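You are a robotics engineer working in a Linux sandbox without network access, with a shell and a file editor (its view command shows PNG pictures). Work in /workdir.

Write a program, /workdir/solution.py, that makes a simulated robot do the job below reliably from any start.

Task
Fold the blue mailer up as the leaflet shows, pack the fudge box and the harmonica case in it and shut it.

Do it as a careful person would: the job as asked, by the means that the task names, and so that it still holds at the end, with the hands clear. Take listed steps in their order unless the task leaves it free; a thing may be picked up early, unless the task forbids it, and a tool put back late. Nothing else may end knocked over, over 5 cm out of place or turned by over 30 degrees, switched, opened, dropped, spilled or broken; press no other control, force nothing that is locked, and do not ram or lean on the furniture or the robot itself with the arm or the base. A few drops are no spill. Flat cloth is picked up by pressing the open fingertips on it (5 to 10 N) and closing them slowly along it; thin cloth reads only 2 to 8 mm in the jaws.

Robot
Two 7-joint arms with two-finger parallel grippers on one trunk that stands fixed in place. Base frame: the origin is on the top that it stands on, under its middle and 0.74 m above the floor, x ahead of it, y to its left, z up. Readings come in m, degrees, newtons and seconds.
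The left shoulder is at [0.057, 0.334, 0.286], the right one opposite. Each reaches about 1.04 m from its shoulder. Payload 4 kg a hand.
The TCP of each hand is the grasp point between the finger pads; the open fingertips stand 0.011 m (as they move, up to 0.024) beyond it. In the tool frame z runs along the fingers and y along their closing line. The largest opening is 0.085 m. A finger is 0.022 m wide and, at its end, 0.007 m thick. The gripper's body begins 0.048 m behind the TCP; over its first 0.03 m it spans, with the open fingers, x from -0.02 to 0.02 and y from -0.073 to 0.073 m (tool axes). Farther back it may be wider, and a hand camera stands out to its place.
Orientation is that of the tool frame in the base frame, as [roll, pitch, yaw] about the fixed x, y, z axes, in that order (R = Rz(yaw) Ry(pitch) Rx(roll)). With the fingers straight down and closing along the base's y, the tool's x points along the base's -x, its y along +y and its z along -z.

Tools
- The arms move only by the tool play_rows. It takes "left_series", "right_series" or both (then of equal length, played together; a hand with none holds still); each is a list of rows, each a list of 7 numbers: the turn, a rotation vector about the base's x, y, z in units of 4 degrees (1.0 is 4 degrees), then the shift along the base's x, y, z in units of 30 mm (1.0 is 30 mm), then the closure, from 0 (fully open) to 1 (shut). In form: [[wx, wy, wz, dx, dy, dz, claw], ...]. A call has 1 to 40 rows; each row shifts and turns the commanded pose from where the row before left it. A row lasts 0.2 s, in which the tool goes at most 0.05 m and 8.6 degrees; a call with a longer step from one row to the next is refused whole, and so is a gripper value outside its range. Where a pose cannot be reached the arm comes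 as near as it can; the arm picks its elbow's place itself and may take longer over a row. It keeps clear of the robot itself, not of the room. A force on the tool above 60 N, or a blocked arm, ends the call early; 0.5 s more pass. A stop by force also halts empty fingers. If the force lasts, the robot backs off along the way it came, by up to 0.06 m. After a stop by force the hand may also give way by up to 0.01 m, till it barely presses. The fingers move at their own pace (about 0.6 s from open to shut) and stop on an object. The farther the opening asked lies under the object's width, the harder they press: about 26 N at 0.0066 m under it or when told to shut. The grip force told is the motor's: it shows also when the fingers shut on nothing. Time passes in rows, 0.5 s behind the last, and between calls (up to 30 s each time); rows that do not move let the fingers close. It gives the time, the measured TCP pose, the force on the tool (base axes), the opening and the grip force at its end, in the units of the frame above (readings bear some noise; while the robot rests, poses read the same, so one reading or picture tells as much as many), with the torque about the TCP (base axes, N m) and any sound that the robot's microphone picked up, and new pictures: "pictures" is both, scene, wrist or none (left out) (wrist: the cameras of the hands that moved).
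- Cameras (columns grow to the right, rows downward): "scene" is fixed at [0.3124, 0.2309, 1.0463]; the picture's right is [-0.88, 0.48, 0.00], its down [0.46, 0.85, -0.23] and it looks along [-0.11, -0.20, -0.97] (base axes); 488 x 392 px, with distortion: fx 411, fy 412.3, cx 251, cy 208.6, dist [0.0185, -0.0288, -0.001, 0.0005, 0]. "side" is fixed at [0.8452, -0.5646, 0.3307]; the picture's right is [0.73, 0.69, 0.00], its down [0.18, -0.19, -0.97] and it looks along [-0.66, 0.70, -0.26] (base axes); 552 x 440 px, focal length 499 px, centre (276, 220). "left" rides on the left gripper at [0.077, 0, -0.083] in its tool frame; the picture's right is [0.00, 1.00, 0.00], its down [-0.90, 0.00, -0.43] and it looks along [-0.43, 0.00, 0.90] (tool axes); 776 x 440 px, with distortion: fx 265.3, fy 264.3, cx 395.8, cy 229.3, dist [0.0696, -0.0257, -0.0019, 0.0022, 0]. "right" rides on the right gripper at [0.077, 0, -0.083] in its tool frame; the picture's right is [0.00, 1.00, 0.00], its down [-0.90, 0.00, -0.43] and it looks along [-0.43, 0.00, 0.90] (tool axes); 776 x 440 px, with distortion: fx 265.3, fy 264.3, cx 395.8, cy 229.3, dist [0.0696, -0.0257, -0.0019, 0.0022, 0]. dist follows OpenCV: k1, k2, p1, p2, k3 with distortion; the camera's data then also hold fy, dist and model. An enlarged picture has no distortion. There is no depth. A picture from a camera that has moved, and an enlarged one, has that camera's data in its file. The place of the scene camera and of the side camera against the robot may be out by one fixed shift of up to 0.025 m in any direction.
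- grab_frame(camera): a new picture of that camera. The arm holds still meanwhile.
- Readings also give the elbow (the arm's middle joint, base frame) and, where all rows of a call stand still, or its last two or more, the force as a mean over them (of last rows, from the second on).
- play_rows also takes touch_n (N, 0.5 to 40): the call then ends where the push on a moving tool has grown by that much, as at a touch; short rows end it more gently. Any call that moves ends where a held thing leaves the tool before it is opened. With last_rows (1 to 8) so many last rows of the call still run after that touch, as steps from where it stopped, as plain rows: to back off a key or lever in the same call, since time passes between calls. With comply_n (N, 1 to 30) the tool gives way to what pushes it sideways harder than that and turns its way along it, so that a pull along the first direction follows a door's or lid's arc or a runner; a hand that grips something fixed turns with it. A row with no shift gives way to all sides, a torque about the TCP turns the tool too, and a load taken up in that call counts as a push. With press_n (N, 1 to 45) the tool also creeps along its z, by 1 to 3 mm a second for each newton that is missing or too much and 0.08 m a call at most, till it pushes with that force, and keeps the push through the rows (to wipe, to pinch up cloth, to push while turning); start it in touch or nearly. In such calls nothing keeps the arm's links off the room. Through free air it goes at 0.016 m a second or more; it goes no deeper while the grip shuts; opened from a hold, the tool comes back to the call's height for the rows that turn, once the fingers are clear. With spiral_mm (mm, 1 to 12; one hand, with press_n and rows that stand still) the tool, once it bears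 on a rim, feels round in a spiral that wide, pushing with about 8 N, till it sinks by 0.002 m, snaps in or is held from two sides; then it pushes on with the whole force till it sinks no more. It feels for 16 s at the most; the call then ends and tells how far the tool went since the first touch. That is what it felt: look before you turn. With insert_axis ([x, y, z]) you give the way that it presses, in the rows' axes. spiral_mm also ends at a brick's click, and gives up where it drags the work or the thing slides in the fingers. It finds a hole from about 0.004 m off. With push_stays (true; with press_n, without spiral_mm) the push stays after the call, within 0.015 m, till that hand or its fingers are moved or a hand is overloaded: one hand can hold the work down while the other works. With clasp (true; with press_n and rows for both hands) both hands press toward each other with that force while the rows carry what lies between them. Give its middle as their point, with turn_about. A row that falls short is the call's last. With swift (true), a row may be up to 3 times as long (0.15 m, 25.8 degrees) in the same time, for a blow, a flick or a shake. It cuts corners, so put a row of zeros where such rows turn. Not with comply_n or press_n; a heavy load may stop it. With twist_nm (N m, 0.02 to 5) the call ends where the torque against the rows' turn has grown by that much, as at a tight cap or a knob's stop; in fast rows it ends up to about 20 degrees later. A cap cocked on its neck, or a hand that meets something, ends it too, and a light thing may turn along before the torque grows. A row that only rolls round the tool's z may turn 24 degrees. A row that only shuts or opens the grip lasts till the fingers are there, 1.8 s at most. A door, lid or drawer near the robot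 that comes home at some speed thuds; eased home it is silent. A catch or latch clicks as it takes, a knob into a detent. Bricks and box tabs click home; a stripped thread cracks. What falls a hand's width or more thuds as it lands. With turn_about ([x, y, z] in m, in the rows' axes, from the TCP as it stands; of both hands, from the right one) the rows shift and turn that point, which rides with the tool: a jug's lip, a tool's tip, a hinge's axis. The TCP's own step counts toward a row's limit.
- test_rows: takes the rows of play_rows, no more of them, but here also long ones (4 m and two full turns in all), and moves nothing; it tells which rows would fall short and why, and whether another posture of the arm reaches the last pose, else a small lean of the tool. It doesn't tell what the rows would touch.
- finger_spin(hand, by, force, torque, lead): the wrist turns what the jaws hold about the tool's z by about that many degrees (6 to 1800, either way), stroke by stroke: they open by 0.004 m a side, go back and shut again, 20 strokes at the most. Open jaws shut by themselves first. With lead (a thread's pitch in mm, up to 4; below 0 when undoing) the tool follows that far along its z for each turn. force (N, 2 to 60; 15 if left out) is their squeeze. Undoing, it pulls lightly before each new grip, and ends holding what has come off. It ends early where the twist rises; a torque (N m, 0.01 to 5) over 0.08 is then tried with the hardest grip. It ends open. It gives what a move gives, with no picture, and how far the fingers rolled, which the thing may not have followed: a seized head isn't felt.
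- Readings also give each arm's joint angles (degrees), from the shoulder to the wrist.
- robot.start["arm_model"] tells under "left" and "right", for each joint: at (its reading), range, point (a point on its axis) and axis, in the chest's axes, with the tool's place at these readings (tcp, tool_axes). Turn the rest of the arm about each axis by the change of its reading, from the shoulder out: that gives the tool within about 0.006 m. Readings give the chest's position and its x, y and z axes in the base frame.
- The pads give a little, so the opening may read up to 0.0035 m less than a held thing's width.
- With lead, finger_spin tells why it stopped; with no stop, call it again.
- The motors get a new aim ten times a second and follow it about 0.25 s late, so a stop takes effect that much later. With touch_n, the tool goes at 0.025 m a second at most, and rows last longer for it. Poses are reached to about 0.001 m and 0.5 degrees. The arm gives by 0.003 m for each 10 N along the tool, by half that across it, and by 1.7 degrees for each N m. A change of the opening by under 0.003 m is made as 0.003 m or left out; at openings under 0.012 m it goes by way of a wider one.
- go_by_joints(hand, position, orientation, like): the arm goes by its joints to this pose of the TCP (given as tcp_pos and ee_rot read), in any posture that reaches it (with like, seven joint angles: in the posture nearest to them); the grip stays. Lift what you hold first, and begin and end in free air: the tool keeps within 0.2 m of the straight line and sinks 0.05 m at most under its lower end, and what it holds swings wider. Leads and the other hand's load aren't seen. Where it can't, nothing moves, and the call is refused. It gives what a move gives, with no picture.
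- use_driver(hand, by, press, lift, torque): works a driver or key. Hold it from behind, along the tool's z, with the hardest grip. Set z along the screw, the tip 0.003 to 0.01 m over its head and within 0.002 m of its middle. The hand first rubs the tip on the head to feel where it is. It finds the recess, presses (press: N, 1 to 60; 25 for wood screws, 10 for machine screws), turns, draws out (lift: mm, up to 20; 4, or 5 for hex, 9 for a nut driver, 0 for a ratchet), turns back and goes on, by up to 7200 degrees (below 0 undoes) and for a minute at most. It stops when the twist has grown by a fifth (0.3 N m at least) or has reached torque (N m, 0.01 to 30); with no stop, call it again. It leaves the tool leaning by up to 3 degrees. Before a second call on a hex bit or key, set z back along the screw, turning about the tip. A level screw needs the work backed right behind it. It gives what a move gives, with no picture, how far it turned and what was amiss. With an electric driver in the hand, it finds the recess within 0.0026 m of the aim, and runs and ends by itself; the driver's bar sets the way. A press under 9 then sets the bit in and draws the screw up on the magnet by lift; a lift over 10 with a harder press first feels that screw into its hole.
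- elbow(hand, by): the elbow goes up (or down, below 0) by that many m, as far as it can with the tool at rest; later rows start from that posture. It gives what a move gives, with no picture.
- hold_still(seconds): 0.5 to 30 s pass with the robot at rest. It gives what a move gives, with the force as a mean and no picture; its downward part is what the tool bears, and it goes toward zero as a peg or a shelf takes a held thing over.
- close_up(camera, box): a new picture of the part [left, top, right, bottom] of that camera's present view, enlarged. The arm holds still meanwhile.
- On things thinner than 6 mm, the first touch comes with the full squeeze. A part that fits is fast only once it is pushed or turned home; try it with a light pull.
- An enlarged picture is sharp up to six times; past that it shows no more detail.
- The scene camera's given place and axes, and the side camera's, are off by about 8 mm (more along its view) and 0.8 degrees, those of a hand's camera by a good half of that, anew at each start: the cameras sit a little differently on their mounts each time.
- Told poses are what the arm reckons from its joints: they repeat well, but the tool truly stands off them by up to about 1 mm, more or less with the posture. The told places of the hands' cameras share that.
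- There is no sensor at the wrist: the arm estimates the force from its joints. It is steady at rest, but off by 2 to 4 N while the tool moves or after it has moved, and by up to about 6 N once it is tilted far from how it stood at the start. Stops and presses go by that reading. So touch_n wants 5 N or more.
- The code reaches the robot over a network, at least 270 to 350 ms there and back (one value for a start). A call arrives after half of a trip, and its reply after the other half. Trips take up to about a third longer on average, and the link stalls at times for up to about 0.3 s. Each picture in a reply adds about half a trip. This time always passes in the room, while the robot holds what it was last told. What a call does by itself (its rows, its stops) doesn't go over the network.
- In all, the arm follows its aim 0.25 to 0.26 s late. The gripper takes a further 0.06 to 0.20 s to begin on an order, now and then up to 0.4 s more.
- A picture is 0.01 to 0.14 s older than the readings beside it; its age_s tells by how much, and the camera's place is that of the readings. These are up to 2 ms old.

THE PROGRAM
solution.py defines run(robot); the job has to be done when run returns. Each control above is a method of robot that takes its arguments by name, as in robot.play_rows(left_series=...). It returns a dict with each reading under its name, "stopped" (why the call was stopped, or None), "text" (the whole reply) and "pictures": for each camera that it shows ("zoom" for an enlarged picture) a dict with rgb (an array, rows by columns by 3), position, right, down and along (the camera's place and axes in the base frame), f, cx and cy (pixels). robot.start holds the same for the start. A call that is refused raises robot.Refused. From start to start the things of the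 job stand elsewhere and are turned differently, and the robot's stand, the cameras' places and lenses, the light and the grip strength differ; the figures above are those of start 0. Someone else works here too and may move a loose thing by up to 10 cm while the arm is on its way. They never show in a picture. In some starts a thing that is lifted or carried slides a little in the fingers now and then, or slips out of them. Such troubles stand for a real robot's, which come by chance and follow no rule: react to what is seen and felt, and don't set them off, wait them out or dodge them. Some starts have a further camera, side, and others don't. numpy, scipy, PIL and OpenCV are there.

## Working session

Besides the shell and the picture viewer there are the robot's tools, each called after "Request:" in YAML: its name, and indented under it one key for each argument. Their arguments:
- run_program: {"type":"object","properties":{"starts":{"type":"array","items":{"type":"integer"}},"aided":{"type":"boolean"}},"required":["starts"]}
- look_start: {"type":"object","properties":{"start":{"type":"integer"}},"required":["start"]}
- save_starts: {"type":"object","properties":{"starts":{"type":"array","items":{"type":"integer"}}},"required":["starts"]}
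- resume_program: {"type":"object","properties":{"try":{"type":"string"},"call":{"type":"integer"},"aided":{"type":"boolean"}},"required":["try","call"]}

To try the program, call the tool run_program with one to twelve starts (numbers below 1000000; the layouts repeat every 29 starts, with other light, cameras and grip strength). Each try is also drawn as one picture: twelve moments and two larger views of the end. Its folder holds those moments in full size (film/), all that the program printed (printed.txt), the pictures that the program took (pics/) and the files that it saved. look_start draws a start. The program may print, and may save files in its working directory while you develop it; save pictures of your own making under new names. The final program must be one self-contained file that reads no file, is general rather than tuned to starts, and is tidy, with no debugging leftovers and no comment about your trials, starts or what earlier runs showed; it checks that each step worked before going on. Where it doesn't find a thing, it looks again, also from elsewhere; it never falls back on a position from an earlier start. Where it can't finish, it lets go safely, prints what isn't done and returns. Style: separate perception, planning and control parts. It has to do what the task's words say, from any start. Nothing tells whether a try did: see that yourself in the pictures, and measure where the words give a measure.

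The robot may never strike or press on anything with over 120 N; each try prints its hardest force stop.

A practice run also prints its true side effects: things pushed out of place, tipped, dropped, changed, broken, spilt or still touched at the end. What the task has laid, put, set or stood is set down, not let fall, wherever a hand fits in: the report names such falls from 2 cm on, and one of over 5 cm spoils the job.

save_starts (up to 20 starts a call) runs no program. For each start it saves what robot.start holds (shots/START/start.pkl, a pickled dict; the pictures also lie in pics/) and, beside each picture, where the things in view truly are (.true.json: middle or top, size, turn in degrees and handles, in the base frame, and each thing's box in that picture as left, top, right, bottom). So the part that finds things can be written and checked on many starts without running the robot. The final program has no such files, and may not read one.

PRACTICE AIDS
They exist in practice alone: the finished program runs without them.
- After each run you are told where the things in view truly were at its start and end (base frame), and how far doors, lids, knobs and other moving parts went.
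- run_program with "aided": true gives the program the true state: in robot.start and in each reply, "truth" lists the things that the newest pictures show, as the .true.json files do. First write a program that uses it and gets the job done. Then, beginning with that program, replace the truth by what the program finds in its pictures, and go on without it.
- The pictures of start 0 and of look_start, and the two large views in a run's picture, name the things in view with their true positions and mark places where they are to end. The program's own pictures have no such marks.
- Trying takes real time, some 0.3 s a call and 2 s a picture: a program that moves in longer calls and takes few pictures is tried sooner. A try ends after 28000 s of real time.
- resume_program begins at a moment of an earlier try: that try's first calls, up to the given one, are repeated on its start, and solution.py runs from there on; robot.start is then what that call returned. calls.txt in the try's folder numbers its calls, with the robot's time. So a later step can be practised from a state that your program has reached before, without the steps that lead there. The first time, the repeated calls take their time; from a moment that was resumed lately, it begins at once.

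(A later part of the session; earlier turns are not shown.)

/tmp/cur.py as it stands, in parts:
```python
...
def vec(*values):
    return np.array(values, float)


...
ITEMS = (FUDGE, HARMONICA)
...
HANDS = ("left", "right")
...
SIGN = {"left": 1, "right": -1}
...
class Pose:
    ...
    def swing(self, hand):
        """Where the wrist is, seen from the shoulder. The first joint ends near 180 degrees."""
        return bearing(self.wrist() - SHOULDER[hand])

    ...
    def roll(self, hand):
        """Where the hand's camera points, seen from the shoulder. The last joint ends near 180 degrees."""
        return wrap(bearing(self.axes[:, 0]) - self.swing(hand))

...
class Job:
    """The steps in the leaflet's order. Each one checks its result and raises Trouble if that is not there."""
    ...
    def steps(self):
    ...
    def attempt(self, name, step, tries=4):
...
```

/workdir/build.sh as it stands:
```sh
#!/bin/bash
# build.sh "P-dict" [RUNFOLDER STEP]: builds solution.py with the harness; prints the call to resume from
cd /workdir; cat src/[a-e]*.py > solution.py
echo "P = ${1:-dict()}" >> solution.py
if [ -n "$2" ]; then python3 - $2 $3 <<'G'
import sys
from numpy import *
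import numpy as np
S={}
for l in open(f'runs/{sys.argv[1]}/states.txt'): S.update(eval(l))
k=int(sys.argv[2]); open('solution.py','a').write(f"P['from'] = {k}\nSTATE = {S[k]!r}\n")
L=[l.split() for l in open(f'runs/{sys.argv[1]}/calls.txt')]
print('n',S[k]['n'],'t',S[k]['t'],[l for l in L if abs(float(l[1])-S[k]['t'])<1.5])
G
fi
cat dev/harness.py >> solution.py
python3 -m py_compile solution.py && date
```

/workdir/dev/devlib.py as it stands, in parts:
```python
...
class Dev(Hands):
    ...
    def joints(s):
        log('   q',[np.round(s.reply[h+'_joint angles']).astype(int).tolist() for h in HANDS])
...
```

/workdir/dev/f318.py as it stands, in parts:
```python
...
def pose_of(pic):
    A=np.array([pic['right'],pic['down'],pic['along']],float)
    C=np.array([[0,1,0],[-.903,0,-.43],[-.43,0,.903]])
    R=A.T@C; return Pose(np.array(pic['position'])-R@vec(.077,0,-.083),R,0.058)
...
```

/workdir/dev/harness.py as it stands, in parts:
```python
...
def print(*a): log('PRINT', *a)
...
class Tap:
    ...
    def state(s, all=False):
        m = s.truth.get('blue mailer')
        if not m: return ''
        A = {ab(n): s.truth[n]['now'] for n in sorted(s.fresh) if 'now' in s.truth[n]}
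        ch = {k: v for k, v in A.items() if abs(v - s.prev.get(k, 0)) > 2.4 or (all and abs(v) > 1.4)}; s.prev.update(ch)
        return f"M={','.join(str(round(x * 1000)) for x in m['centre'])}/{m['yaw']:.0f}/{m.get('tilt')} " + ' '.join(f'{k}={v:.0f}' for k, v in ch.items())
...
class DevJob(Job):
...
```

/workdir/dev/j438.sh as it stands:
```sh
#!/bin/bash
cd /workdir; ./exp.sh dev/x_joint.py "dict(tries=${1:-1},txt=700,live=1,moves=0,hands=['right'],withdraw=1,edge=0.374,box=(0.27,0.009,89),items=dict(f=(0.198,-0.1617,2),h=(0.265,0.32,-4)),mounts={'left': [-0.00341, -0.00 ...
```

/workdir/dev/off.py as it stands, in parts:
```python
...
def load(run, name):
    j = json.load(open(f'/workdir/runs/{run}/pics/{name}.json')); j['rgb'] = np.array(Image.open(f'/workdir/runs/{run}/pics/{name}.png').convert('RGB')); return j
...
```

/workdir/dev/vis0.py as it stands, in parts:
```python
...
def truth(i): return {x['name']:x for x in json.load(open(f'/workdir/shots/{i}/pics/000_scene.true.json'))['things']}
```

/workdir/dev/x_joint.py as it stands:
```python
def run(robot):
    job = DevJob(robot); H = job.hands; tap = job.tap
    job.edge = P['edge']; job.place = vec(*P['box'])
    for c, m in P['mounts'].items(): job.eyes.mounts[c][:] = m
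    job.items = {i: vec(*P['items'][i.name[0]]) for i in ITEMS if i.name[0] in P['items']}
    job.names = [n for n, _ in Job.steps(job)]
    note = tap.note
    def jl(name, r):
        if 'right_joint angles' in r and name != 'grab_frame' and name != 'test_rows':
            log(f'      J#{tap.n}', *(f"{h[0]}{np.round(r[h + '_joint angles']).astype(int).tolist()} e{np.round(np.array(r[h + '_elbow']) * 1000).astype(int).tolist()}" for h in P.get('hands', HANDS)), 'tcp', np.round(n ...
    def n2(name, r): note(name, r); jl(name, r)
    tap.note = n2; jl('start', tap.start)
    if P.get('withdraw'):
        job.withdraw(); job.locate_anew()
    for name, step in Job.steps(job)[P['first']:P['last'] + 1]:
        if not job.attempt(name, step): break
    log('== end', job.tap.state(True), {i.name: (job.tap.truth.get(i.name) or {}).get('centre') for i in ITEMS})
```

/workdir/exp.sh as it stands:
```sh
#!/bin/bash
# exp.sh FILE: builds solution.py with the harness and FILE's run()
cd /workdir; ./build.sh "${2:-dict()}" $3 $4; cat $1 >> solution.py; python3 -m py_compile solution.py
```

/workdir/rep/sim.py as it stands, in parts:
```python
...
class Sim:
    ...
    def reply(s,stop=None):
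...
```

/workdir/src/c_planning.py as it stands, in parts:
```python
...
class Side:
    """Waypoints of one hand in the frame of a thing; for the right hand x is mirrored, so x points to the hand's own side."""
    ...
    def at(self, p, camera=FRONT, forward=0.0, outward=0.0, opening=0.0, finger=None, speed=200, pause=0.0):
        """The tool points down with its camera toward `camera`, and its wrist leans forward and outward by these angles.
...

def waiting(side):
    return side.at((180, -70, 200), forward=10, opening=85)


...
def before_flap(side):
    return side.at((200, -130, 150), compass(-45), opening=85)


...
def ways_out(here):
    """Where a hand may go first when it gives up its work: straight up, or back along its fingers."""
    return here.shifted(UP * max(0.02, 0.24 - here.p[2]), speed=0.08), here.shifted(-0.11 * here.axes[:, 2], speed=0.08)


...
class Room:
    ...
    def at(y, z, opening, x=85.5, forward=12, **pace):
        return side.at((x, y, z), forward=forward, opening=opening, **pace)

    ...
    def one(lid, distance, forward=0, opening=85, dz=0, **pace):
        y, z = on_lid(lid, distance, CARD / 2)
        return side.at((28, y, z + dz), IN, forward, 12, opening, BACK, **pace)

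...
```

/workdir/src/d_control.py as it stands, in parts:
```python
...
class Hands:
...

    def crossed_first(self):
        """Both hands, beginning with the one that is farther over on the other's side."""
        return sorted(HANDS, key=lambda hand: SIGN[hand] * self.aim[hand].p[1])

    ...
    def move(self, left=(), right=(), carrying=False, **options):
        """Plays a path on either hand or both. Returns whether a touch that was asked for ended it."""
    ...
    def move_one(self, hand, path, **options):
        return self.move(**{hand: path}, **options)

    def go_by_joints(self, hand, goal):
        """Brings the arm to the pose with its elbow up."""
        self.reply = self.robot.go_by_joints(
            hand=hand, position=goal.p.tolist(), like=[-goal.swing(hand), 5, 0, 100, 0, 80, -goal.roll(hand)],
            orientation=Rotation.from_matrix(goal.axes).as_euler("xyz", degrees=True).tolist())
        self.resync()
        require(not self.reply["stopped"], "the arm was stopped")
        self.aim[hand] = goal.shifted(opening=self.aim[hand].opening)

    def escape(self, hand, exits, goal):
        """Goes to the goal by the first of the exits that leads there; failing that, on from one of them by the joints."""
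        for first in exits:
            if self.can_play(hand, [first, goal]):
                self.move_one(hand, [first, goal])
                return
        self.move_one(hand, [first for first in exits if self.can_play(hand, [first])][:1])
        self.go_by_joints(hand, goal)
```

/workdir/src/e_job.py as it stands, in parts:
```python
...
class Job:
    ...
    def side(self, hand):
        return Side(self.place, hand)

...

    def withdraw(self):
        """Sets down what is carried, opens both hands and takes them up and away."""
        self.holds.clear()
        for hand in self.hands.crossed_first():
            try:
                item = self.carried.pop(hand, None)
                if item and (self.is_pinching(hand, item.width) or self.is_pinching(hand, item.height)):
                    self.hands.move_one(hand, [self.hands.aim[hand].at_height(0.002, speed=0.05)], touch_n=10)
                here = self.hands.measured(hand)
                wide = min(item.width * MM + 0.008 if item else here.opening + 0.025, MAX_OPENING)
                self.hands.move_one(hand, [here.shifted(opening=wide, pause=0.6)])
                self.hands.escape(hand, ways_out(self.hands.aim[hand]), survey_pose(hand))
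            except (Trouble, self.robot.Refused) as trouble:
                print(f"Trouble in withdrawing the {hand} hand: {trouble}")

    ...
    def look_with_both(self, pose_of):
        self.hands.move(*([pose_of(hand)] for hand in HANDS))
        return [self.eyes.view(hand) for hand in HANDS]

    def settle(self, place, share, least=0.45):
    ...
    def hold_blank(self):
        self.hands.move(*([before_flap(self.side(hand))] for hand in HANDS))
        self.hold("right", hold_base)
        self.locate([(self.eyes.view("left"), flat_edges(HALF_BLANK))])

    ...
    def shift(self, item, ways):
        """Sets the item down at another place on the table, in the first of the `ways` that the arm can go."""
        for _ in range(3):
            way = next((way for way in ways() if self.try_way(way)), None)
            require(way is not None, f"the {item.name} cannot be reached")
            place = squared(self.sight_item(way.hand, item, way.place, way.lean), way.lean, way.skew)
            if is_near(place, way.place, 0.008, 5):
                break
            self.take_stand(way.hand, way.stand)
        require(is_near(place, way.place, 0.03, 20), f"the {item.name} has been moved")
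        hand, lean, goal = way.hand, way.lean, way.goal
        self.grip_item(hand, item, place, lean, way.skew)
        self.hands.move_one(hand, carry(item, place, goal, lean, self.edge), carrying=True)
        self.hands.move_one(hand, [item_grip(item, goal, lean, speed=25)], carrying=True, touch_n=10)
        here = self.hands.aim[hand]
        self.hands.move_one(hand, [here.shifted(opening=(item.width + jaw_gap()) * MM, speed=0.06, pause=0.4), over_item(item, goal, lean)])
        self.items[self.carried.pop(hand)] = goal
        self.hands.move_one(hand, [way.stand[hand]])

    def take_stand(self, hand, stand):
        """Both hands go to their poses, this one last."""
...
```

Request:
resume_program:
  try: "094_start438"
  call: 183
  aided: true

```text
start 438: the program ran to its end; ended at 712 s after 34 calls; force stops 0; side effects: gift fudge is still touched; picture: runs/095_start438/film.png
truly, at the start (base frame, m): blue mailer middle [0.205, -0.025, 0.002], turned 116.0 degrees; fudge box middle [0.17, -0.403, 0.011], turned -115.0 degrees; blue mailer inside top [0.202, -0.027, 0.003], turned 116.0 degrees; harmonica case middle [0.196, 0.25, 0.011], turned -13.0 degrees; folded teal t-shirt middle [0.083, -0.705, 0.031], turned 91.0 degrees; peg middle [0.276, -0.82, 0.008], turned 168.0 degrees; peg middle [0.281, -0.75, 0.008], turned -175.0 degrees; folded blue t-shirt middle [0.08, -0.709, 0.01], turned 89.0 degrees; peg middle [0.276, -0.69, 0.008], turned 178.0 degrees; blue mailer front wall middle [0.283, 0.013, 0.002], turned to 0.0 degrees (shut 90.0, open 0.0); blue mailer left front ear middle [0.329, -0.085, 0.002], turned to -0.0 degrees (shut 90.0, open 0.0); blue mailer right front ear middle [0.234, 0.11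, 0.002], turned to -0.0 degrees (shut 90.0, open 0.0); blue mailer left outer wall middle [0.258, -0.134, 0.002], turned to -0.0 degrees (shut 90.0, open 0.0); blue mailer left wall top middle [0.274, -0.166, 0.002], turned to 0.0 degrees (shut 90.0, open 0.0); blue mailer right outer wall middle [0.152, 0.084, 0.002], turned to -0.0 degrees (shut 90.0, open 0.0); blue mailer left inner wall middle [0.289, -0.198, 0.002], turned to 0.0 degrees (shut 90.0, open 0.0)
truly, at the end (base frame, m): blue mailer middle [0.27, 0.009, 0.002], turned 89.0 degrees; fudge box middle [0.295, -0.061, 0.114], turned 50.0 degrees; blue mailer inside top [0.266, 0.009, 0.003], turned 89.0 degrees; harmonica case middle [0.265, 0.32, 0.011], turned -4.0 degrees; blue mailer left wall top middle [0.268, -0.076, 0.067], turned to 89.9 degrees (shut 90.0, open 0.0); blue mailer left lid wing middle [0.221, -0.063, 0.124], turned to 100.0 degrees (shut 90.0, open 0.0); blue mailer left front ear middle [0.298, -0.077, 0.033], turned to 89.5 degrees (shut 90.0, open 0.0); blue mailer left inner wall middle [0.268, -0.073, 0.035], turned to 89.5 degrees (shut 90.0, open 0.0); blue mailer left outer wall middle [0.268, -0.08, 0.034], turned to 89.6 degrees (shut 90.0, open 0.0); blue mailer left back ear middle [0.238, -0.075, 0.033], turned to 89.5 degrees (shut 90.0, open 0.0); blue mailer lid middle [0.2, 0.011, 0.117], turned to -17.1 degrees (shut 90.0, open 0.0); blue mailer front wall middle [0.325, 0.007, 0.034], turned to 89.7 degrees (shut 90.0, open 0.0); blue mailer tuck flap middle [0.203, 0.011, 0.189], turned to 57.2 degrees (shut 90.0, open 0.0); blue mailer back wall middle [0.216, 0.01, 0.034], turned to 89.6 degrees (shut 90.0, open 0.0); blue mailer right lid wing middle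 [0.225, 0.083, 0.124], turned to 99.9 degrees (shut 90.0, open 0.0); blue mailer right wall top middle [0.273, 0.094, 0.066], turned to 91.8 degrees (shut 90.0, open 0.0)
truly, parts that move: blue mailer front wall turns from 90 (shut) to 0 (open) degrees: 0 at the start, -6.8 to 143.3 on the way, 89.7 at the end; blue mailer left front ear turns from 90 (shut) to 0 (open) degrees: -0 at the start, -16.9 to 123 on the way, 89.5 at the end; blue mailer right front ear turns from 90 (shut) to 0 (open) degrees: -0 at the start, -16.9 to 117.2 on the way, 89.5 at the end; blue mailer left outer wall turns from 90 (shut) to 0 (open) degrees: -0 at the start, -0 to 90.4 on the way, 89.6 at the end; blue mailer left wall top turns from 90 (shut) to 0 (open) degrees: 0 at the start, -0.4 to 92.8 on the way, 89.9 at the end; blue mailer right outer wall turns from 90 (shut) to 0 (open) degrees: -0 at the start, -0.1 to 90.5 on the way, 89.6 at the end; blue mailer left inner wall turns from 90 (shut) to 0 (open) degrees: 0 at the start, 0 to 139.2 on the way, 89.5 at the end; blue mailer right wall top turns from 90 (shut) to 0 (open) degrees: 0 at the start, 0 to 94.8 on the way, 91.8 at the end
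```

```bash
cd /workdir && cp old/solution_092.py solution.py; grep -v "view[0-9]\|  fit " runs/095_start438/log.txt | cut -c1-760 | head -70
```

```text
      J#0 r[93, 18, 67, 134, -25, 42, -9] e[62, -196, 685] tcp [263, -162, 137]
      J#1 r[93, 18, 67, 134, -25, 42, -9] e[62, -196, 685] tcp [263, -162, 137]
   #2 test_rows: every row is in reach
      J#3 r[134, -8, 90, 99, 2, 88, -44] e[107, -362, 703] tcp [272, -140, 351]
      J#4 r[134, -9, 91, 99, 2, 88, -44] e[108, -362, 703] tcp [272, -140, 351]
   #5 test_rows: every row is in reach
      J#6 r[134, -9, 91, 99, 2, 88, -44] e[108, -362, 703] tcp [272, -140, 351]
      J#7 r[134, -9, 91, 99, 2, 88, -44] e[108, -362, 703] tcp [272, -140, 351]
== 12 packing the fudge box #9 t=661
      J#10 r[153, -26, 111, 112, 19, 67, -52] e[228, -401, 665] tcp [330, -172, 211]
      J#13 r[153, -26, 111, 112, 19, 67, -52] e[228, -400, 666] tcp [330, -172, 211]
      J#14 r[153, -28, 112, 111, 20, 68, -51] e[235, -402, 662] tcp [339, -173, 211]
   #15 test_rows: every row is in reach
      J#16 r[165, -46, 121, 116, 22, 64, -55] e[354, -392, 581] tcp [262, -160, 117]
     fudge v5:0.47 (203.0,-161.7,0.0) err(0.0,0.3,0.0)
      J#18 r[170, -52, 129, 124, 28, 49, -61] e[387, -370, 548] tcp [225, -162, 46]
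      J#19 r[173, -54, 132, 127, 31, 43, -63] e[399, -356, 534] tcp [211, -162, 22]
      J#20 r[172, -54, 132, 126, 31, 44, -63] e[396, -360, 537] tcp [215, -162, 28]
      J#21 r[168, -55, 129, 116, 28, 55, -58] e[396, -385, 533] tcp [276, -162, 43]
      J#22 r[169, -56, 131, 116, 30, 53, -58] e[404, -381, 523] tcp [276, -162, 28]
      J#23 r[164, -50, 124, 104, 22, 71, -51] e[370, -400, 562] tcp [329, -163, 118]
      J#24 r[154, -26, 113, 111, 19, 67, -50] e[229, -397, 666] tcp [339, -174, 210]
      J#25 r[164, -19, 117, 134, 27, 40, -69] e[192, -352, 685] tcp [265, -162, 138]
     fudge v6:0.48 (267.1,-161.2,-1.0) err(0.1,0.8,0.0)
      J#27 r[175, -38, 125, 140, 64, 34, -105] e[314, -335, 622] tcp [267, -161, 55]
      J#28 r[175, -47, 122, 141, 78, 40, -119] e[365, -339, 576] tcp [267, -161, 28]
      J#29 r[175, -46, 121, 141, 76, 40, -118] e[360, -343, 581] tcp [267, -161, 33]
   #30 play_rows: right hand out of reach, approached as far as the arm can: row 14 (row 14: joint 1 at its end (1 is at the shoulder); short by 0.013 m and 7.0 degrees)
      J#30 r[175, -52, 93, 120, 57, 70, -58] e[388, -344, 550] tcp [294, -62, 137]
PRINT Trouble in packing the fudge box: out of reach
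   #31 play_rows: right hand out of reach, approached as far as the arm can: row 1 (row 1: joint 1 at its end (1 is at the shoulder); short by 0.006 m and 0.0 degrees)
      J#31 r[176, -51, 95, 120, 57, 68, -57] e[384, -343, 555] tcp [295, -61, 134]
PRINT Trouble in withdrawing the right hand: out of reach
      J#32 r[176, -51, 95, 120, 57, 68, -57] e[384, -343, 555] tcp [295, -61, 134]
   #33 test_rows: every row is in reach
      J#34 r[176, -51, 95, 120, 57, 68, -57] e[384, -343, 555] tcp [295, -61, 134]
== end M=270,9,2/89/0 BW=90 FW=90 LBE=90 LFE=90 LIW=90 LLW=100 LOW=90 LWT=90 lid=-17 RLW=100 RWT=92 TF=57 {'fudge box': [0.295, -0.061, 0.114], 'harmonica case': [0.265, 0.32, 0.011]}
```

```bash
cd /workdir && python3 - <<'E'
import pickle,glob
f=sorted(glob.glob('/workdir/shots/*/start.pkl'))[0]; d=pickle.load(open(f,'rb'))
m=d['arm_model']['left']
for k in ('at','axis'): print(k, m[k])
E
grep -l "joint" runs/*/log.txt | tail -5; grep -h "J#\|joints\|q=" runs/0[5-8]*/log.txt | head -5
./exp.sh dev/x_joint.py "dict(tries=1,txt=500,live=1,moves=0,edge=0.37,box=(0.274,0.0064,89.5),items=dict(f=(0.273,-0.164,0),h=(0.227,0.327,114)),mounts={'left': [-0.00267, 0.00039, 0.00488, 0.00265, 0.00301, -0.00438, 0.96993], 'right': [-0.00043, 0.00347, -0.00404, 0.00493, 0.00367, 8e-05, 0.76729]},first=12,last=12)"
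```

```text
at [-33.37, 37.6, -70.66, 80.58, 35.24, 86.0, 144.44]
axis [[0.0, 0.0, -1.0], [-0.55, 0.8352, 0.0], [0.5096, 0.3356, 0.7923], [0.4422, 0.6877, -0.5757], [0.8116, -0.5801, -0.0696], [0.5815, 0.8135, -0.0002], [0.0, -0.0003, -1.0]]
runs/022_start10/log.txt
runs/022_start15/log.txt
runs/022_start21/log.txt
runs/062_start0/log.txt
runs/095_start438/log.txt
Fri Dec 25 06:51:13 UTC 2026
```

Request:
resume_program:
  try: "081_start420"
  call: 146
  aided: true

```text
start 420: the program ran to its end; ended at 587 s after 13 calls; force stops 0; side effects: none; picture: runs/096_start420/film.png
truly, at the start (base frame, m): blue mailer middle [0.26, -0.041, 0.002], turned 75.0 degrees; fudge box middle [0.268, -0.342, 0.011], turned -63.0 degrees; blue mailer inside top [0.256, -0.04, 0.003], turned 75.0 degrees; harmonica case middle [0.229, 0.325, 0.011], turned 113.0 degrees; blue mailer right inner wall middle [0.31, 0.145, 0.002], turned to 0.0 degrees (shut 90.0, open 0.0); blue mailer left front ear middle [0.314, -0.168, 0.002], turned to -0.0 degrees (shut 90.0, open 0.0); blue mailer right front ear middle [0.371, 0.042, 0.002], turned to -0.0 degrees (shut 90.0, open 0.0); blue mailer right wall top middle [0.301, 0.111, 0.002], turned to 0.0 degrees (shut 90.0, open 0.0); blue mailer front wall middle [0.343, -0.063, 0.002], turned to 0.0 degrees (shut 90.0, open 0.0); blue mailer right outer wall middle [0.292, 0.076, 0.002], turned to -0.0 degrees (shut 90.0, open 0.0); blue mailer left outer wall middle [0.229, -0.158, 0.002], turned to -0.0 degrees (shut 90.0, open 0.0); blue mailer right back ear middle [0.206, 0.086, 0.002], turned to 0.0 degrees (shut 90.0, open 0.0); blue mailer left wall top middle [0.22, -0.192, 0.002],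 turned to 0.0 degrees (shut 90.0, open 0.0); blue mailer left inner wall middle [0.211, -0.226, 0.002], turned to 0.0 degrees (shut 90.0, open 0.0); blue mailer back wall middle [0.176, -0.018, 0.002], turned to -0.0 degrees (shut 90.0, open 0.0); blue mailer right lid wing middle [0.121, 0.101, 0.002], turned to 0.0 degrees (shut 90.0, open 0.0)
truly, at the end (base frame, m): blue mailer middle [0.268, 0.007, 0.002], turned 90.0 degrees; fudge box middle [0.271, 0.009, 0.014], turned 90.0 degrees; blue mailer inside top [0.264, 0.007, 0.003], turned 90.0 degrees; harmonica case middle [0.229, 0.325, 0.011], turned 113.0 degrees; blue mailer left lid wing middle [0.219, -0.065, 0.124], turned to 100.2 degrees (shut 90.0, open 0.0); blue mailer right lid wing middle [0.22, 0.08, 0.124], turned to 100.0 degrees (shut 90.0, open 0.0); blue mailer left wall top middle [0.268, -0.078, 0.067], turned to 90.0 degrees (shut 90.0, open 0.0); blue mailer right wall top middle [0.269, 0.092, 0.066], turned to 92.0 degrees (shut 90.0, open 0.0); blue mailer left outer wall middle [0.268, -0.082, 0.034], turned to 89.6 degrees (shut 90.0, open 0.0); blue mailer right outer wall middle [0.269, 0.095, 0.034], turned to 89.6 degrees (shut 90.0, open 0.0); blue mailer left inner wall middle [0.268, -0.074, 0.035], turned to 89.4 degrees (shut 90.0, open 0.0); blue mailer right inner wall middle [0.269, 0.088, 0.034], turned to 87.3 degrees (shut 90.0, open 0.0); blue mailer tuck flap middle [0.2, 0.007, 0.188], turned to 57.9 degrees (shut 90.0, open 0.0); blue mailer lid middle [0.197, 0.007, 0.116], turned to -16.9 degrees (shut 90.0, open 0.0); blue mailer front wall middle [0.323, 0.006, 0.034], turned to 89.7 degrees (shut 90.0, open 0.0); blue mailer back wall middle [0.214, 0.007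, 0.034], turned to 89.1 degrees (shut 90.0, open 0.0)
truly, parts that move: blue mailer right inner wall turns from 90 (shut) to 0 (open) degrees: 0 at the start, 0 to 87.3 on the way, 87.3 at the end; blue mailer left front ear turns from 90 (shut) to 0 (open) degrees: -0 at the start, -0 to -0 on the way, -0 at the end; blue mailer right front ear turns from 90 (shut) to 0 (open) degrees: -0 at the start, -0 to 89.5 on the way, 89.5 at the end; blue mailer right wall top turns from 90 (shut) to 0 (open) degrees: 0 at the start, 0 to 92 on the way, 92 at the end; blue mailer front wall turns from 90 (shut) to 0 (open) degrees: 0 at the start, 0 to 89.7 on the way, 89.7 at the end; blue mailer right outer wall turns from 90 (shut) to 0 (open) degrees: -0 at the start, -0 to 89.6 on the way, 89.6 at the end; blue mailer left outer wall turns from 90 (shut) to 0 (open) degrees: -0 at the start, -0 to 89.6 on the way, 89.6 at the end; blue mailer right back ear turns from 90 (shut) to 0 (open) degrees: 0 at the start, 0 to 89.5 on the way, 89.5 at the end
```

```bash
cd /workdir && cp old/solution_092.py solution.py; grep -v "view[0-9]\|  fit " runs/096_start420/log.txt | cut -c1-200 | head -30
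```

```text
      J#0 l[-7, 17, 66, 95, -16, 78, 30] e[186, 354, 687] r[51, 17, 34, 109, -14, 67, -11] e[145, -234, 687] tcp [346, -173, 211]
== 12 packing the fudge box #0 t=558
      J#1 l[50, 16, 34, 110, -13, 67, -10] e[143, 242, 689] r[52, 17, 34, 110, -14, 66, -12] e[141, -237, 688] tcp [344, -173, 210]
      J#4 l[50, 16, 34, 110, -13, 67, -10] e[143, 242, 689] r[65, 12, 31, 133, -10, 38, -27] e[103, -254, 698] tcp [270, -163, 138]
     fudge v3:0.42 (272.8,-162.3,0.0) err(-0.2,-0.3,0.0)
      J#6 l[50, 16, 34, 110, -13, 67, -10] e[143, 242, 689] r[54, 26, 20, 138, -27, 19, -9] e[174, -183, 663] tcp [272, -162, 56]
      J#7 l[50, 16, 34, 110, -13, 67, -10] e[143, 242, 689] r[48, 31, 12, 139, -32, 12, -5] e[212, -172, 645] tcp [272, -162, 27]
      J#8 l[50, 16, 34, 110, -13, 67, -10] e[143, 242, 689] r[49, 30, 14, 139, -31, 13, -6] e[203, -175, 650] tcp [272, -162, 34]
      J#9 l[50, 16, 34, 110, -13, 67, -10] e[143, 242, 689] r[61, 35, 6, 115, -7, 30, 39] e[182, -119, 629] tcp [274, 8, 46]
      J#10 l[50, 16, 34, 110, -13, 67, -10] e[143, 242, 689] r[51, 16, 34, 110, -13, 66, -12] e[142, -239, 688] tcp [345, -173, 211]
      J#11 l[50, 16, 34, 110, -13, 67, -10] e[144, 242, 689] r[82, 15, 25, 104, 1, 58, -59] e[82, -221, 692] tcp [282, 8, 240]
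     inside fudge 1.10
      J#13 l[50, 16, 34, 110, -13, 67, -10] e[143, 242, 689] r[50, 16, 32, 110, -13, 66, -13] e[143, -241, 689] tcp [344, -173, 210]
== end M=268,7,2/90/0 BW=89 FW=90 LIW=89 LLW=100 LOW=90 LWT=90 lid=-17 RIW=87 RLW=100 ROW=90 RWT=92 TF=58 {'fudge box': [0.271, 0.009, 0.014], 'harmonica case': [0.229, 0.325, 0.011]}
```

```bash
cd /workdir && python3 - <<'E'
def sub(p, old, new):
    s=open(p).read(); assert s.count(old)==1,(p,old,s.count(old)); open(p,'w').write(s.replace(old,new))
p='src/d_control.py'
sub(p,'''    def crossed_first(self):''','''    def is_wound(self, hand):
        """With the upper arm upright, the first and the third joint can creep round against each other toward their stops."""
        return abs(self.reply[hand + "_joint angles"][2]) > 75

    def crossed_first(self):''')
sub(p,'''        self.reply = self.robot.go_by_joints(
            hand=hand, position=goal.p.tolist(), like=[-goal.swing(hand), 5, 0, 100, 0, 80, -goal.roll(hand)],
            orientation=Rotation.from_matrix(goal.axes).as_euler("xyz", degrees=True).tolist())
''','''        posture = [-SIGN[hand] * goal.swing(hand), 5, 0, 100, 0, 80, -SIGN[hand] * goal.roll(hand)]
        self.reply = self.robot.go_by_joints(hand=hand, position=goal.p.tolist(), like=posture,
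                                             orientation=Rotation.from_matrix(goal.axes).as_euler("xyz", degrees=True).tolist())
''')
sub(p,'''        """Goes to the goal by the first of the exits that leads there; failing that, on from one of them by the joints."""
''','''        """Goes to the goal by the first of the exits that leads there; failing that, by the joints."""
''')
sub(p,'''                return
        self.move_one(hand, [first for first in exits''','''                return
        self.escape_by_joints(hand, exits, goal)

    def escape_by_joints(self, hand, exits, goal):
        self.move_one(hand, [first for first in exits''')
sub('src/c_planning.py','''def waiting(side):''','''def out_in_front(hand):
    """Where an arm has room to change its posture."""
    return Side(vec(0.27, 0, 90), hand).at((200, -110, 330), forward=10, opening=85)


def waiting(side):''')
p='src/e_job.py'
sub(p,'''    def withdraw(self):''','''    def unwind(self, *hands):
        """Gives each of these free arms a fresh posture if it needs one."""
        for hand in filter(self.hands.is_wound, hands):
            here = self.hands.aim[hand]
            self.hands.escape_by_joints(hand, ways_out(here), out_in_front(hand))
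            self.hands.move_one(hand, [here])

    def withdraw(self):''')
sub(p,'''        self.hands.move(*([pose_of(hand)] for hand in HANDS))
''','''        self.hands.move(*([pose_of(hand)] for hand in HANDS))
        self.unwind(*HANDS)
''')
sub(p,'''        self.hands.move(*([before_flap(self.side(hand))] for hand in HANDS))
''','''        self.hands.move(*([before_flap(self.side(hand))] for hand in HANDS))
        self.unwind(*HANDS)
''')
sub(p,'''        self.hands.move_one(hand, [way.stand[hand]])
''','''        self.hands.move_one(hand, [way.stand[hand]])
        self.unwind(hand)
''')
E
dev/j438.sh 2 12
```

```text
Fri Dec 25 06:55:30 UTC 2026
```

Request:
resume_program:
  try: "094_start438"
  call: 183
  aided: true

```text
start 438: the program ran to its end; ended at 728 s after 39 calls; force stops 0; side effects: none; picture: runs/097_start438/film.png
truly, at the start (base frame, m): blue mailer middle [0.205, -0.025, 0.002], turned 116.0 degrees; fudge box middle [0.17, -0.403, 0.011], turned -115.0 degrees; blue mailer inside top [0.202, -0.027, 0.003], turned 116.0 degrees; harmonica case middle [0.196, 0.25, 0.011], turned -13.0 degrees; folded teal t-shirt middle [0.083, -0.705, 0.031], turned 91.0 degrees; peg middle [0.276, -0.82, 0.008], turned 168.0 degrees; peg middle [0.281, -0.75, 0.008], turned -175.0 degrees; folded blue t-shirt middle [0.08, -0.709, 0.01], turned 89.0 degrees; peg middle [0.276, -0.69, 0.008], turned 178.0 degrees; blue mailer front wall middle [0.283, 0.013, 0.002], turned to 0.0 degrees (shut 90.0, open 0.0); blue mailer left front ear middle [0.329, -0.085, 0.002], turned to -0.0 degrees (shut 90.0, open 0.0); blue mailer right front ear middle [0.234, 0.11, 0.002], turned to -0.0 degrees (shut 90.0, open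 0.0); blue mailer left outer wall middle [0.258, -0.134, 0.002], turned to -0.0 degrees (shut 90.0, open 0.0); blue mailer left wall top middle [0.274, -0.166, 0.002], turned to 0.0 degrees (shut 90.0, open 0.0); blue mailer right outer wall middle [0.152, 0.084, 0.002], turned to -0.0 degrees (shut 90.0, open 0.0); blue mailer left inner wall middle [0.289, -0.198, 0.002], turned to 0.0 degrees (shut 90.0, open 0.0)
truly, at the end (base frame, m): blue mailer middle [0.267, 0.009, 0.002], turned 88.0 degrees; fudge box middle [0.269, 0.008, 0.014], turned 88.0 degrees; blue mailer inside top [0.263, 0.009, 0.003], turned 88.0 degrees; harmonica case middle [0.265, 0.32, 0.011], turned -4.0 degrees; blue mailer left lid wing middle [0.216, -0.062, 0.124], turned to 100.1 degrees (shut 90.0, open 0.0); blue mailer left wall top middle [0.265, -0.076, 0.067], turned to 89.9 degrees (shut 90.0, open 0.0); blue mailer left outer wall middle [0.265, -0.079, 0.034], turned to 89.6 degrees (shut 90.0, open 0.0); blue mailer left inner wall middle [0.265, -0.072, 0.035], turned to 89.5 degrees (shut 90.0, open 0.0); blue mailer tuck flap middle [0.198, 0.011, 0.189], turned to 56.8 degrees (shut 90.0, open 0.0); blue mailer lid middle [0.196, 0.011, 0.116], turned to -17.0 degrees (shut 90.0, open 0.0); blue mailer front wall middle [0.321, 0.008, 0.034], turned to 89.7 degrees (shut 90.0, open 0.0); blue mailer back wall middle [0.212, 0.011, 0.034], turned to 89.2 degrees (shut 90.0, open 0.0); blue mailer right lid wing middle [0.22, 0.083, 0.124], turned to 99.9 degrees (shut 90.0, open 0.0); blue mailer right wall top middle [0.269, 0.094, 0.066], turned to 91.8 degrees (shut 90.0, open 0.0); blue mailer right inner wall middle [0.269, 0.09, 0.034], turned to 87.6 degrees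 (shut 90.0, open 0.0); blue mailer right outer wall middle [0.269, 0.098, 0.034], turned to 89.6 degrees (shut 90.0, open 0.0)
truly, parts that move: blue mailer front wall turns from 90 (shut) to 0 (open) degrees: 0 at the start, 0 to 89.7 on the way, 89.7 at the end; blue mailer left front ear turns from 90 (shut) to 0 (open) degrees: -0 at the start, -0 to 89.5 on the way, 89.5 at the end; blue mailer right front ear turns from 90 (shut) to 0 (open) degrees: -0 at the start, -0 to 89.5 on the way, 89.5 at the end; blue mailer left outer wall turns from 90 (shut) to 0 (open) degrees: -0 at the start, -0 to 89.6 on the way, 89.6 at the end; blue mailer left wall top turns from 90 (shut) to 0 (open) degrees: 0 at the start, 0 to 89.9 on the way, 89.9 at the end; blue mailer right outer wall turns from 90 (shut) to 0 (open) degrees: -0 at the start, -0 to 89.6 on the way, 89.6 at the end; blue mailer left inner wall turns from 90 (shut) to 0 (open) degrees: 0 at the start, 0 to 89.5 on the way, 89.5 at the end; blue mailer left lid wing turns from 90 (shut) to 0 (open) degrees: 100 at the start, 100 to 100.1 on the way, 100.1 at the end
```

```bash
cd /workdir && cp old/solution_092.py solution.py; grep -v "view[0-9]\|  fit " runs/097_start438/log.txt | cut -c1-200 | head -50
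```

```text
      J#0 r[93, 18, 67, 134, -25, 42, -9] e[62, -196, 685] tcp [263, -162, 137]
      J#1 r[93, 18, 67, 134, -25, 42, -9] e[62, -196, 685] tcp [263, -162, 137]
   #2 test_rows: every row is in reach
      J#3 r[134, -9, 91, 99, 2, 88, -44] e[108, -362, 703] tcp [272, -140, 350]
      J#4 r[135, -9, 92, 99, 2, 88, -44] e[109, -362, 703] tcp [272, -140, 350]
   #5 test_rows: every row is in reach
      J#6 r[135, -9, 92, 99, 2, 88, -44] e[109, -362, 703] tcp [272, -140, 350]
      J#7 r[135, -9, 92, 99, 2, 88, -44] e[109, -362, 703] tcp [272, -140, 350]
   #8 test_rows: every row is in reach
   #9 test_rows: every row is in reach
      J#10 r[133, -8, 90, 95, 1, 92, -43] e[103, -360, 704] tcp [272, -140, 371]
      J#11 r[20, 12, 0, 88, -3, 90, -19] e[144, -306, 698] tcp [381, -200, 341]
      J#12 r[29, 2, -7, 97, -6, 89, -35] e[78, -326, 706] tcp [272, -140, 351]
== 12 packing the fudge box #14 t=670
      J#15 r[23, 14, -3, 111, -4, 64, -25] e[155, -295, 694] tcp [330, -172, 211]
      J#18 r[23, 14, -3, 111, -4, 64, -26] e[154, -296, 695] tcp [329, -172, 211]
      J#19 r[23, 15, -3, 109, -4, 65, -25] e[161, -293, 693] tcp [338, -172, 211]
   #20 test_rows: every row is in reach
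      J#21 r[23, 29, -6, 117, -10, 59, -20] e[248, -257, 655] tcp [254, -160, 120]
     fudge v5:0.50 (204.0,-161.7,0.0) err(1.0,0.3,0.0)
      J#23 r[24, 37, -7, 125, -13, 42, -18] e[296, -233, 621] tcp [223, -161, 47]
      J#24 r[24, 41, -8, 128, -14, 36, -18] e[314, -223, 604] tcp [211, -161, 22]
      J#25 r[24, 40, -8, 127, -14, 37, -18] e[310, -226, 608] tcp [214, -162, 28]
      J#26 r[21, 40, -5, 117, -12, 48, -17] e[316, -238, 607] tcp [276, -161, 43]
      J#27 r[21, 42, -5, 117, -12, 45, -17] e[327, -233, 597] tcp [275, -161, 27]
      J#28 r[19, 34, -4, 106, -10, 65, -18] e[282, -259, 636] tcp [322, -162, 120]
      J#29 r[23, 15, -3, 110, -4, 65, -25] e[161, -294, 693] tcp [339, -173, 211]
      J#30 r[34, 11, -6, 133, 2, 36, -42] e[127, -291, 699] tcp [264, -162, 138]
     fudge v6:0.56 (266.9,-159.9,-1.0) err(0.9,0.1,0.0)
      J#32 r[36, 25, -4, 138, 5, 17, -45] e[208, -228, 666] tcp [266, -160, 55]
      J#33 r[38, 31, -2, 140, 6, 10, -46] e[234, -203, 647] tcp [267, -160, 28]
      J#34 r[37, 30, -2, 139, 5, 11, -46] e[228, -208, 652] tcp [268, -160, 34]
      J#35 r[43, 38, -21, 114, 24, 32, 8] e[252, -160, 620] tcp [271, 9, 46]
      J#36 r[20, 15, -7, 109, -4, 64, -26] e[164, -299, 692] tcp [338, -172, 211]
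      J#37 r[51, 15, -14, 103, 13, 60, -72] e[132, -249, 693] tcp [280, 9, 241]
     inside fudge 1.10
      J#39 r[20, 15, -7, 109, -3, 64, -26] e[164, -299, 692] tcp [338, -171, 210]
== end M=267,9,2/88/0 BW=89 FW=90 LIW=90 LLW=100 LOW=90 LWT=90 lid=-17 RIW=88 RLW=100 ROW=90 RWT=92 TF=57 {'fudge box': [0.269, 0.008, 0.014], 'harmonica case': [0.265, 0.32, 0.011]}
```

```bash
cd /workdir && cat > dev/x_range.py <<'E'
def run(robot):
    job = DevJob(robot); tap = job.tap
    job.names = [n for n, _ in Job.steps(job)]
    note, Q = tap.note, {h: [] for h in HANDS}
    def n2(name, r):
        note(name, r)
        if 'right_joint angles' in r and name in ('play_rows', 'go_by_joints'):
            for h in HANDS: Q[h].append(r[h + '_joint angles'])
            open('joints.txt', 'a').write(repr((tap.n, name, r['left_joint angles'], r['right_joint angles'])) + '\n')
    tap.note = n2
    ej = job.hands.escape_by_joints
    def e2(hand, *a):
        log('   UNWIND', hand, np.round(job.hands.reply[hand + '_joint angles']).astype(int).tolist()); return ej(hand, *a)
    job.hands.escape_by_joints = e2
    for k, (name, step) in enumerate(Job.steps(job)):
        ok = job.attempt(name, step)
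        if Q['left']:
            log('RANGE', k, *(h[0] + ' ' + ' '.join(f'q{j + 1}[{np.min(Q[h], 0)[j]:.0f},{np.max(Q[h], 0)[j]:.0f}]' for j in (0, 1, 2, 4, 6)) for h in HANDS))
        for h in HANDS: Q[h].clear()
        if not ok: break
    log('== end', job.tap.state(True), {i.name: (job.tap.truth.get(i.name) or {}).get('centre') for i in ITEMS})
E
./exp.sh dev/x_range.py "dict(tries=4,txt=300,live=1,moves=0)"
```

```text
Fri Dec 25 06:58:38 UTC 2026
```

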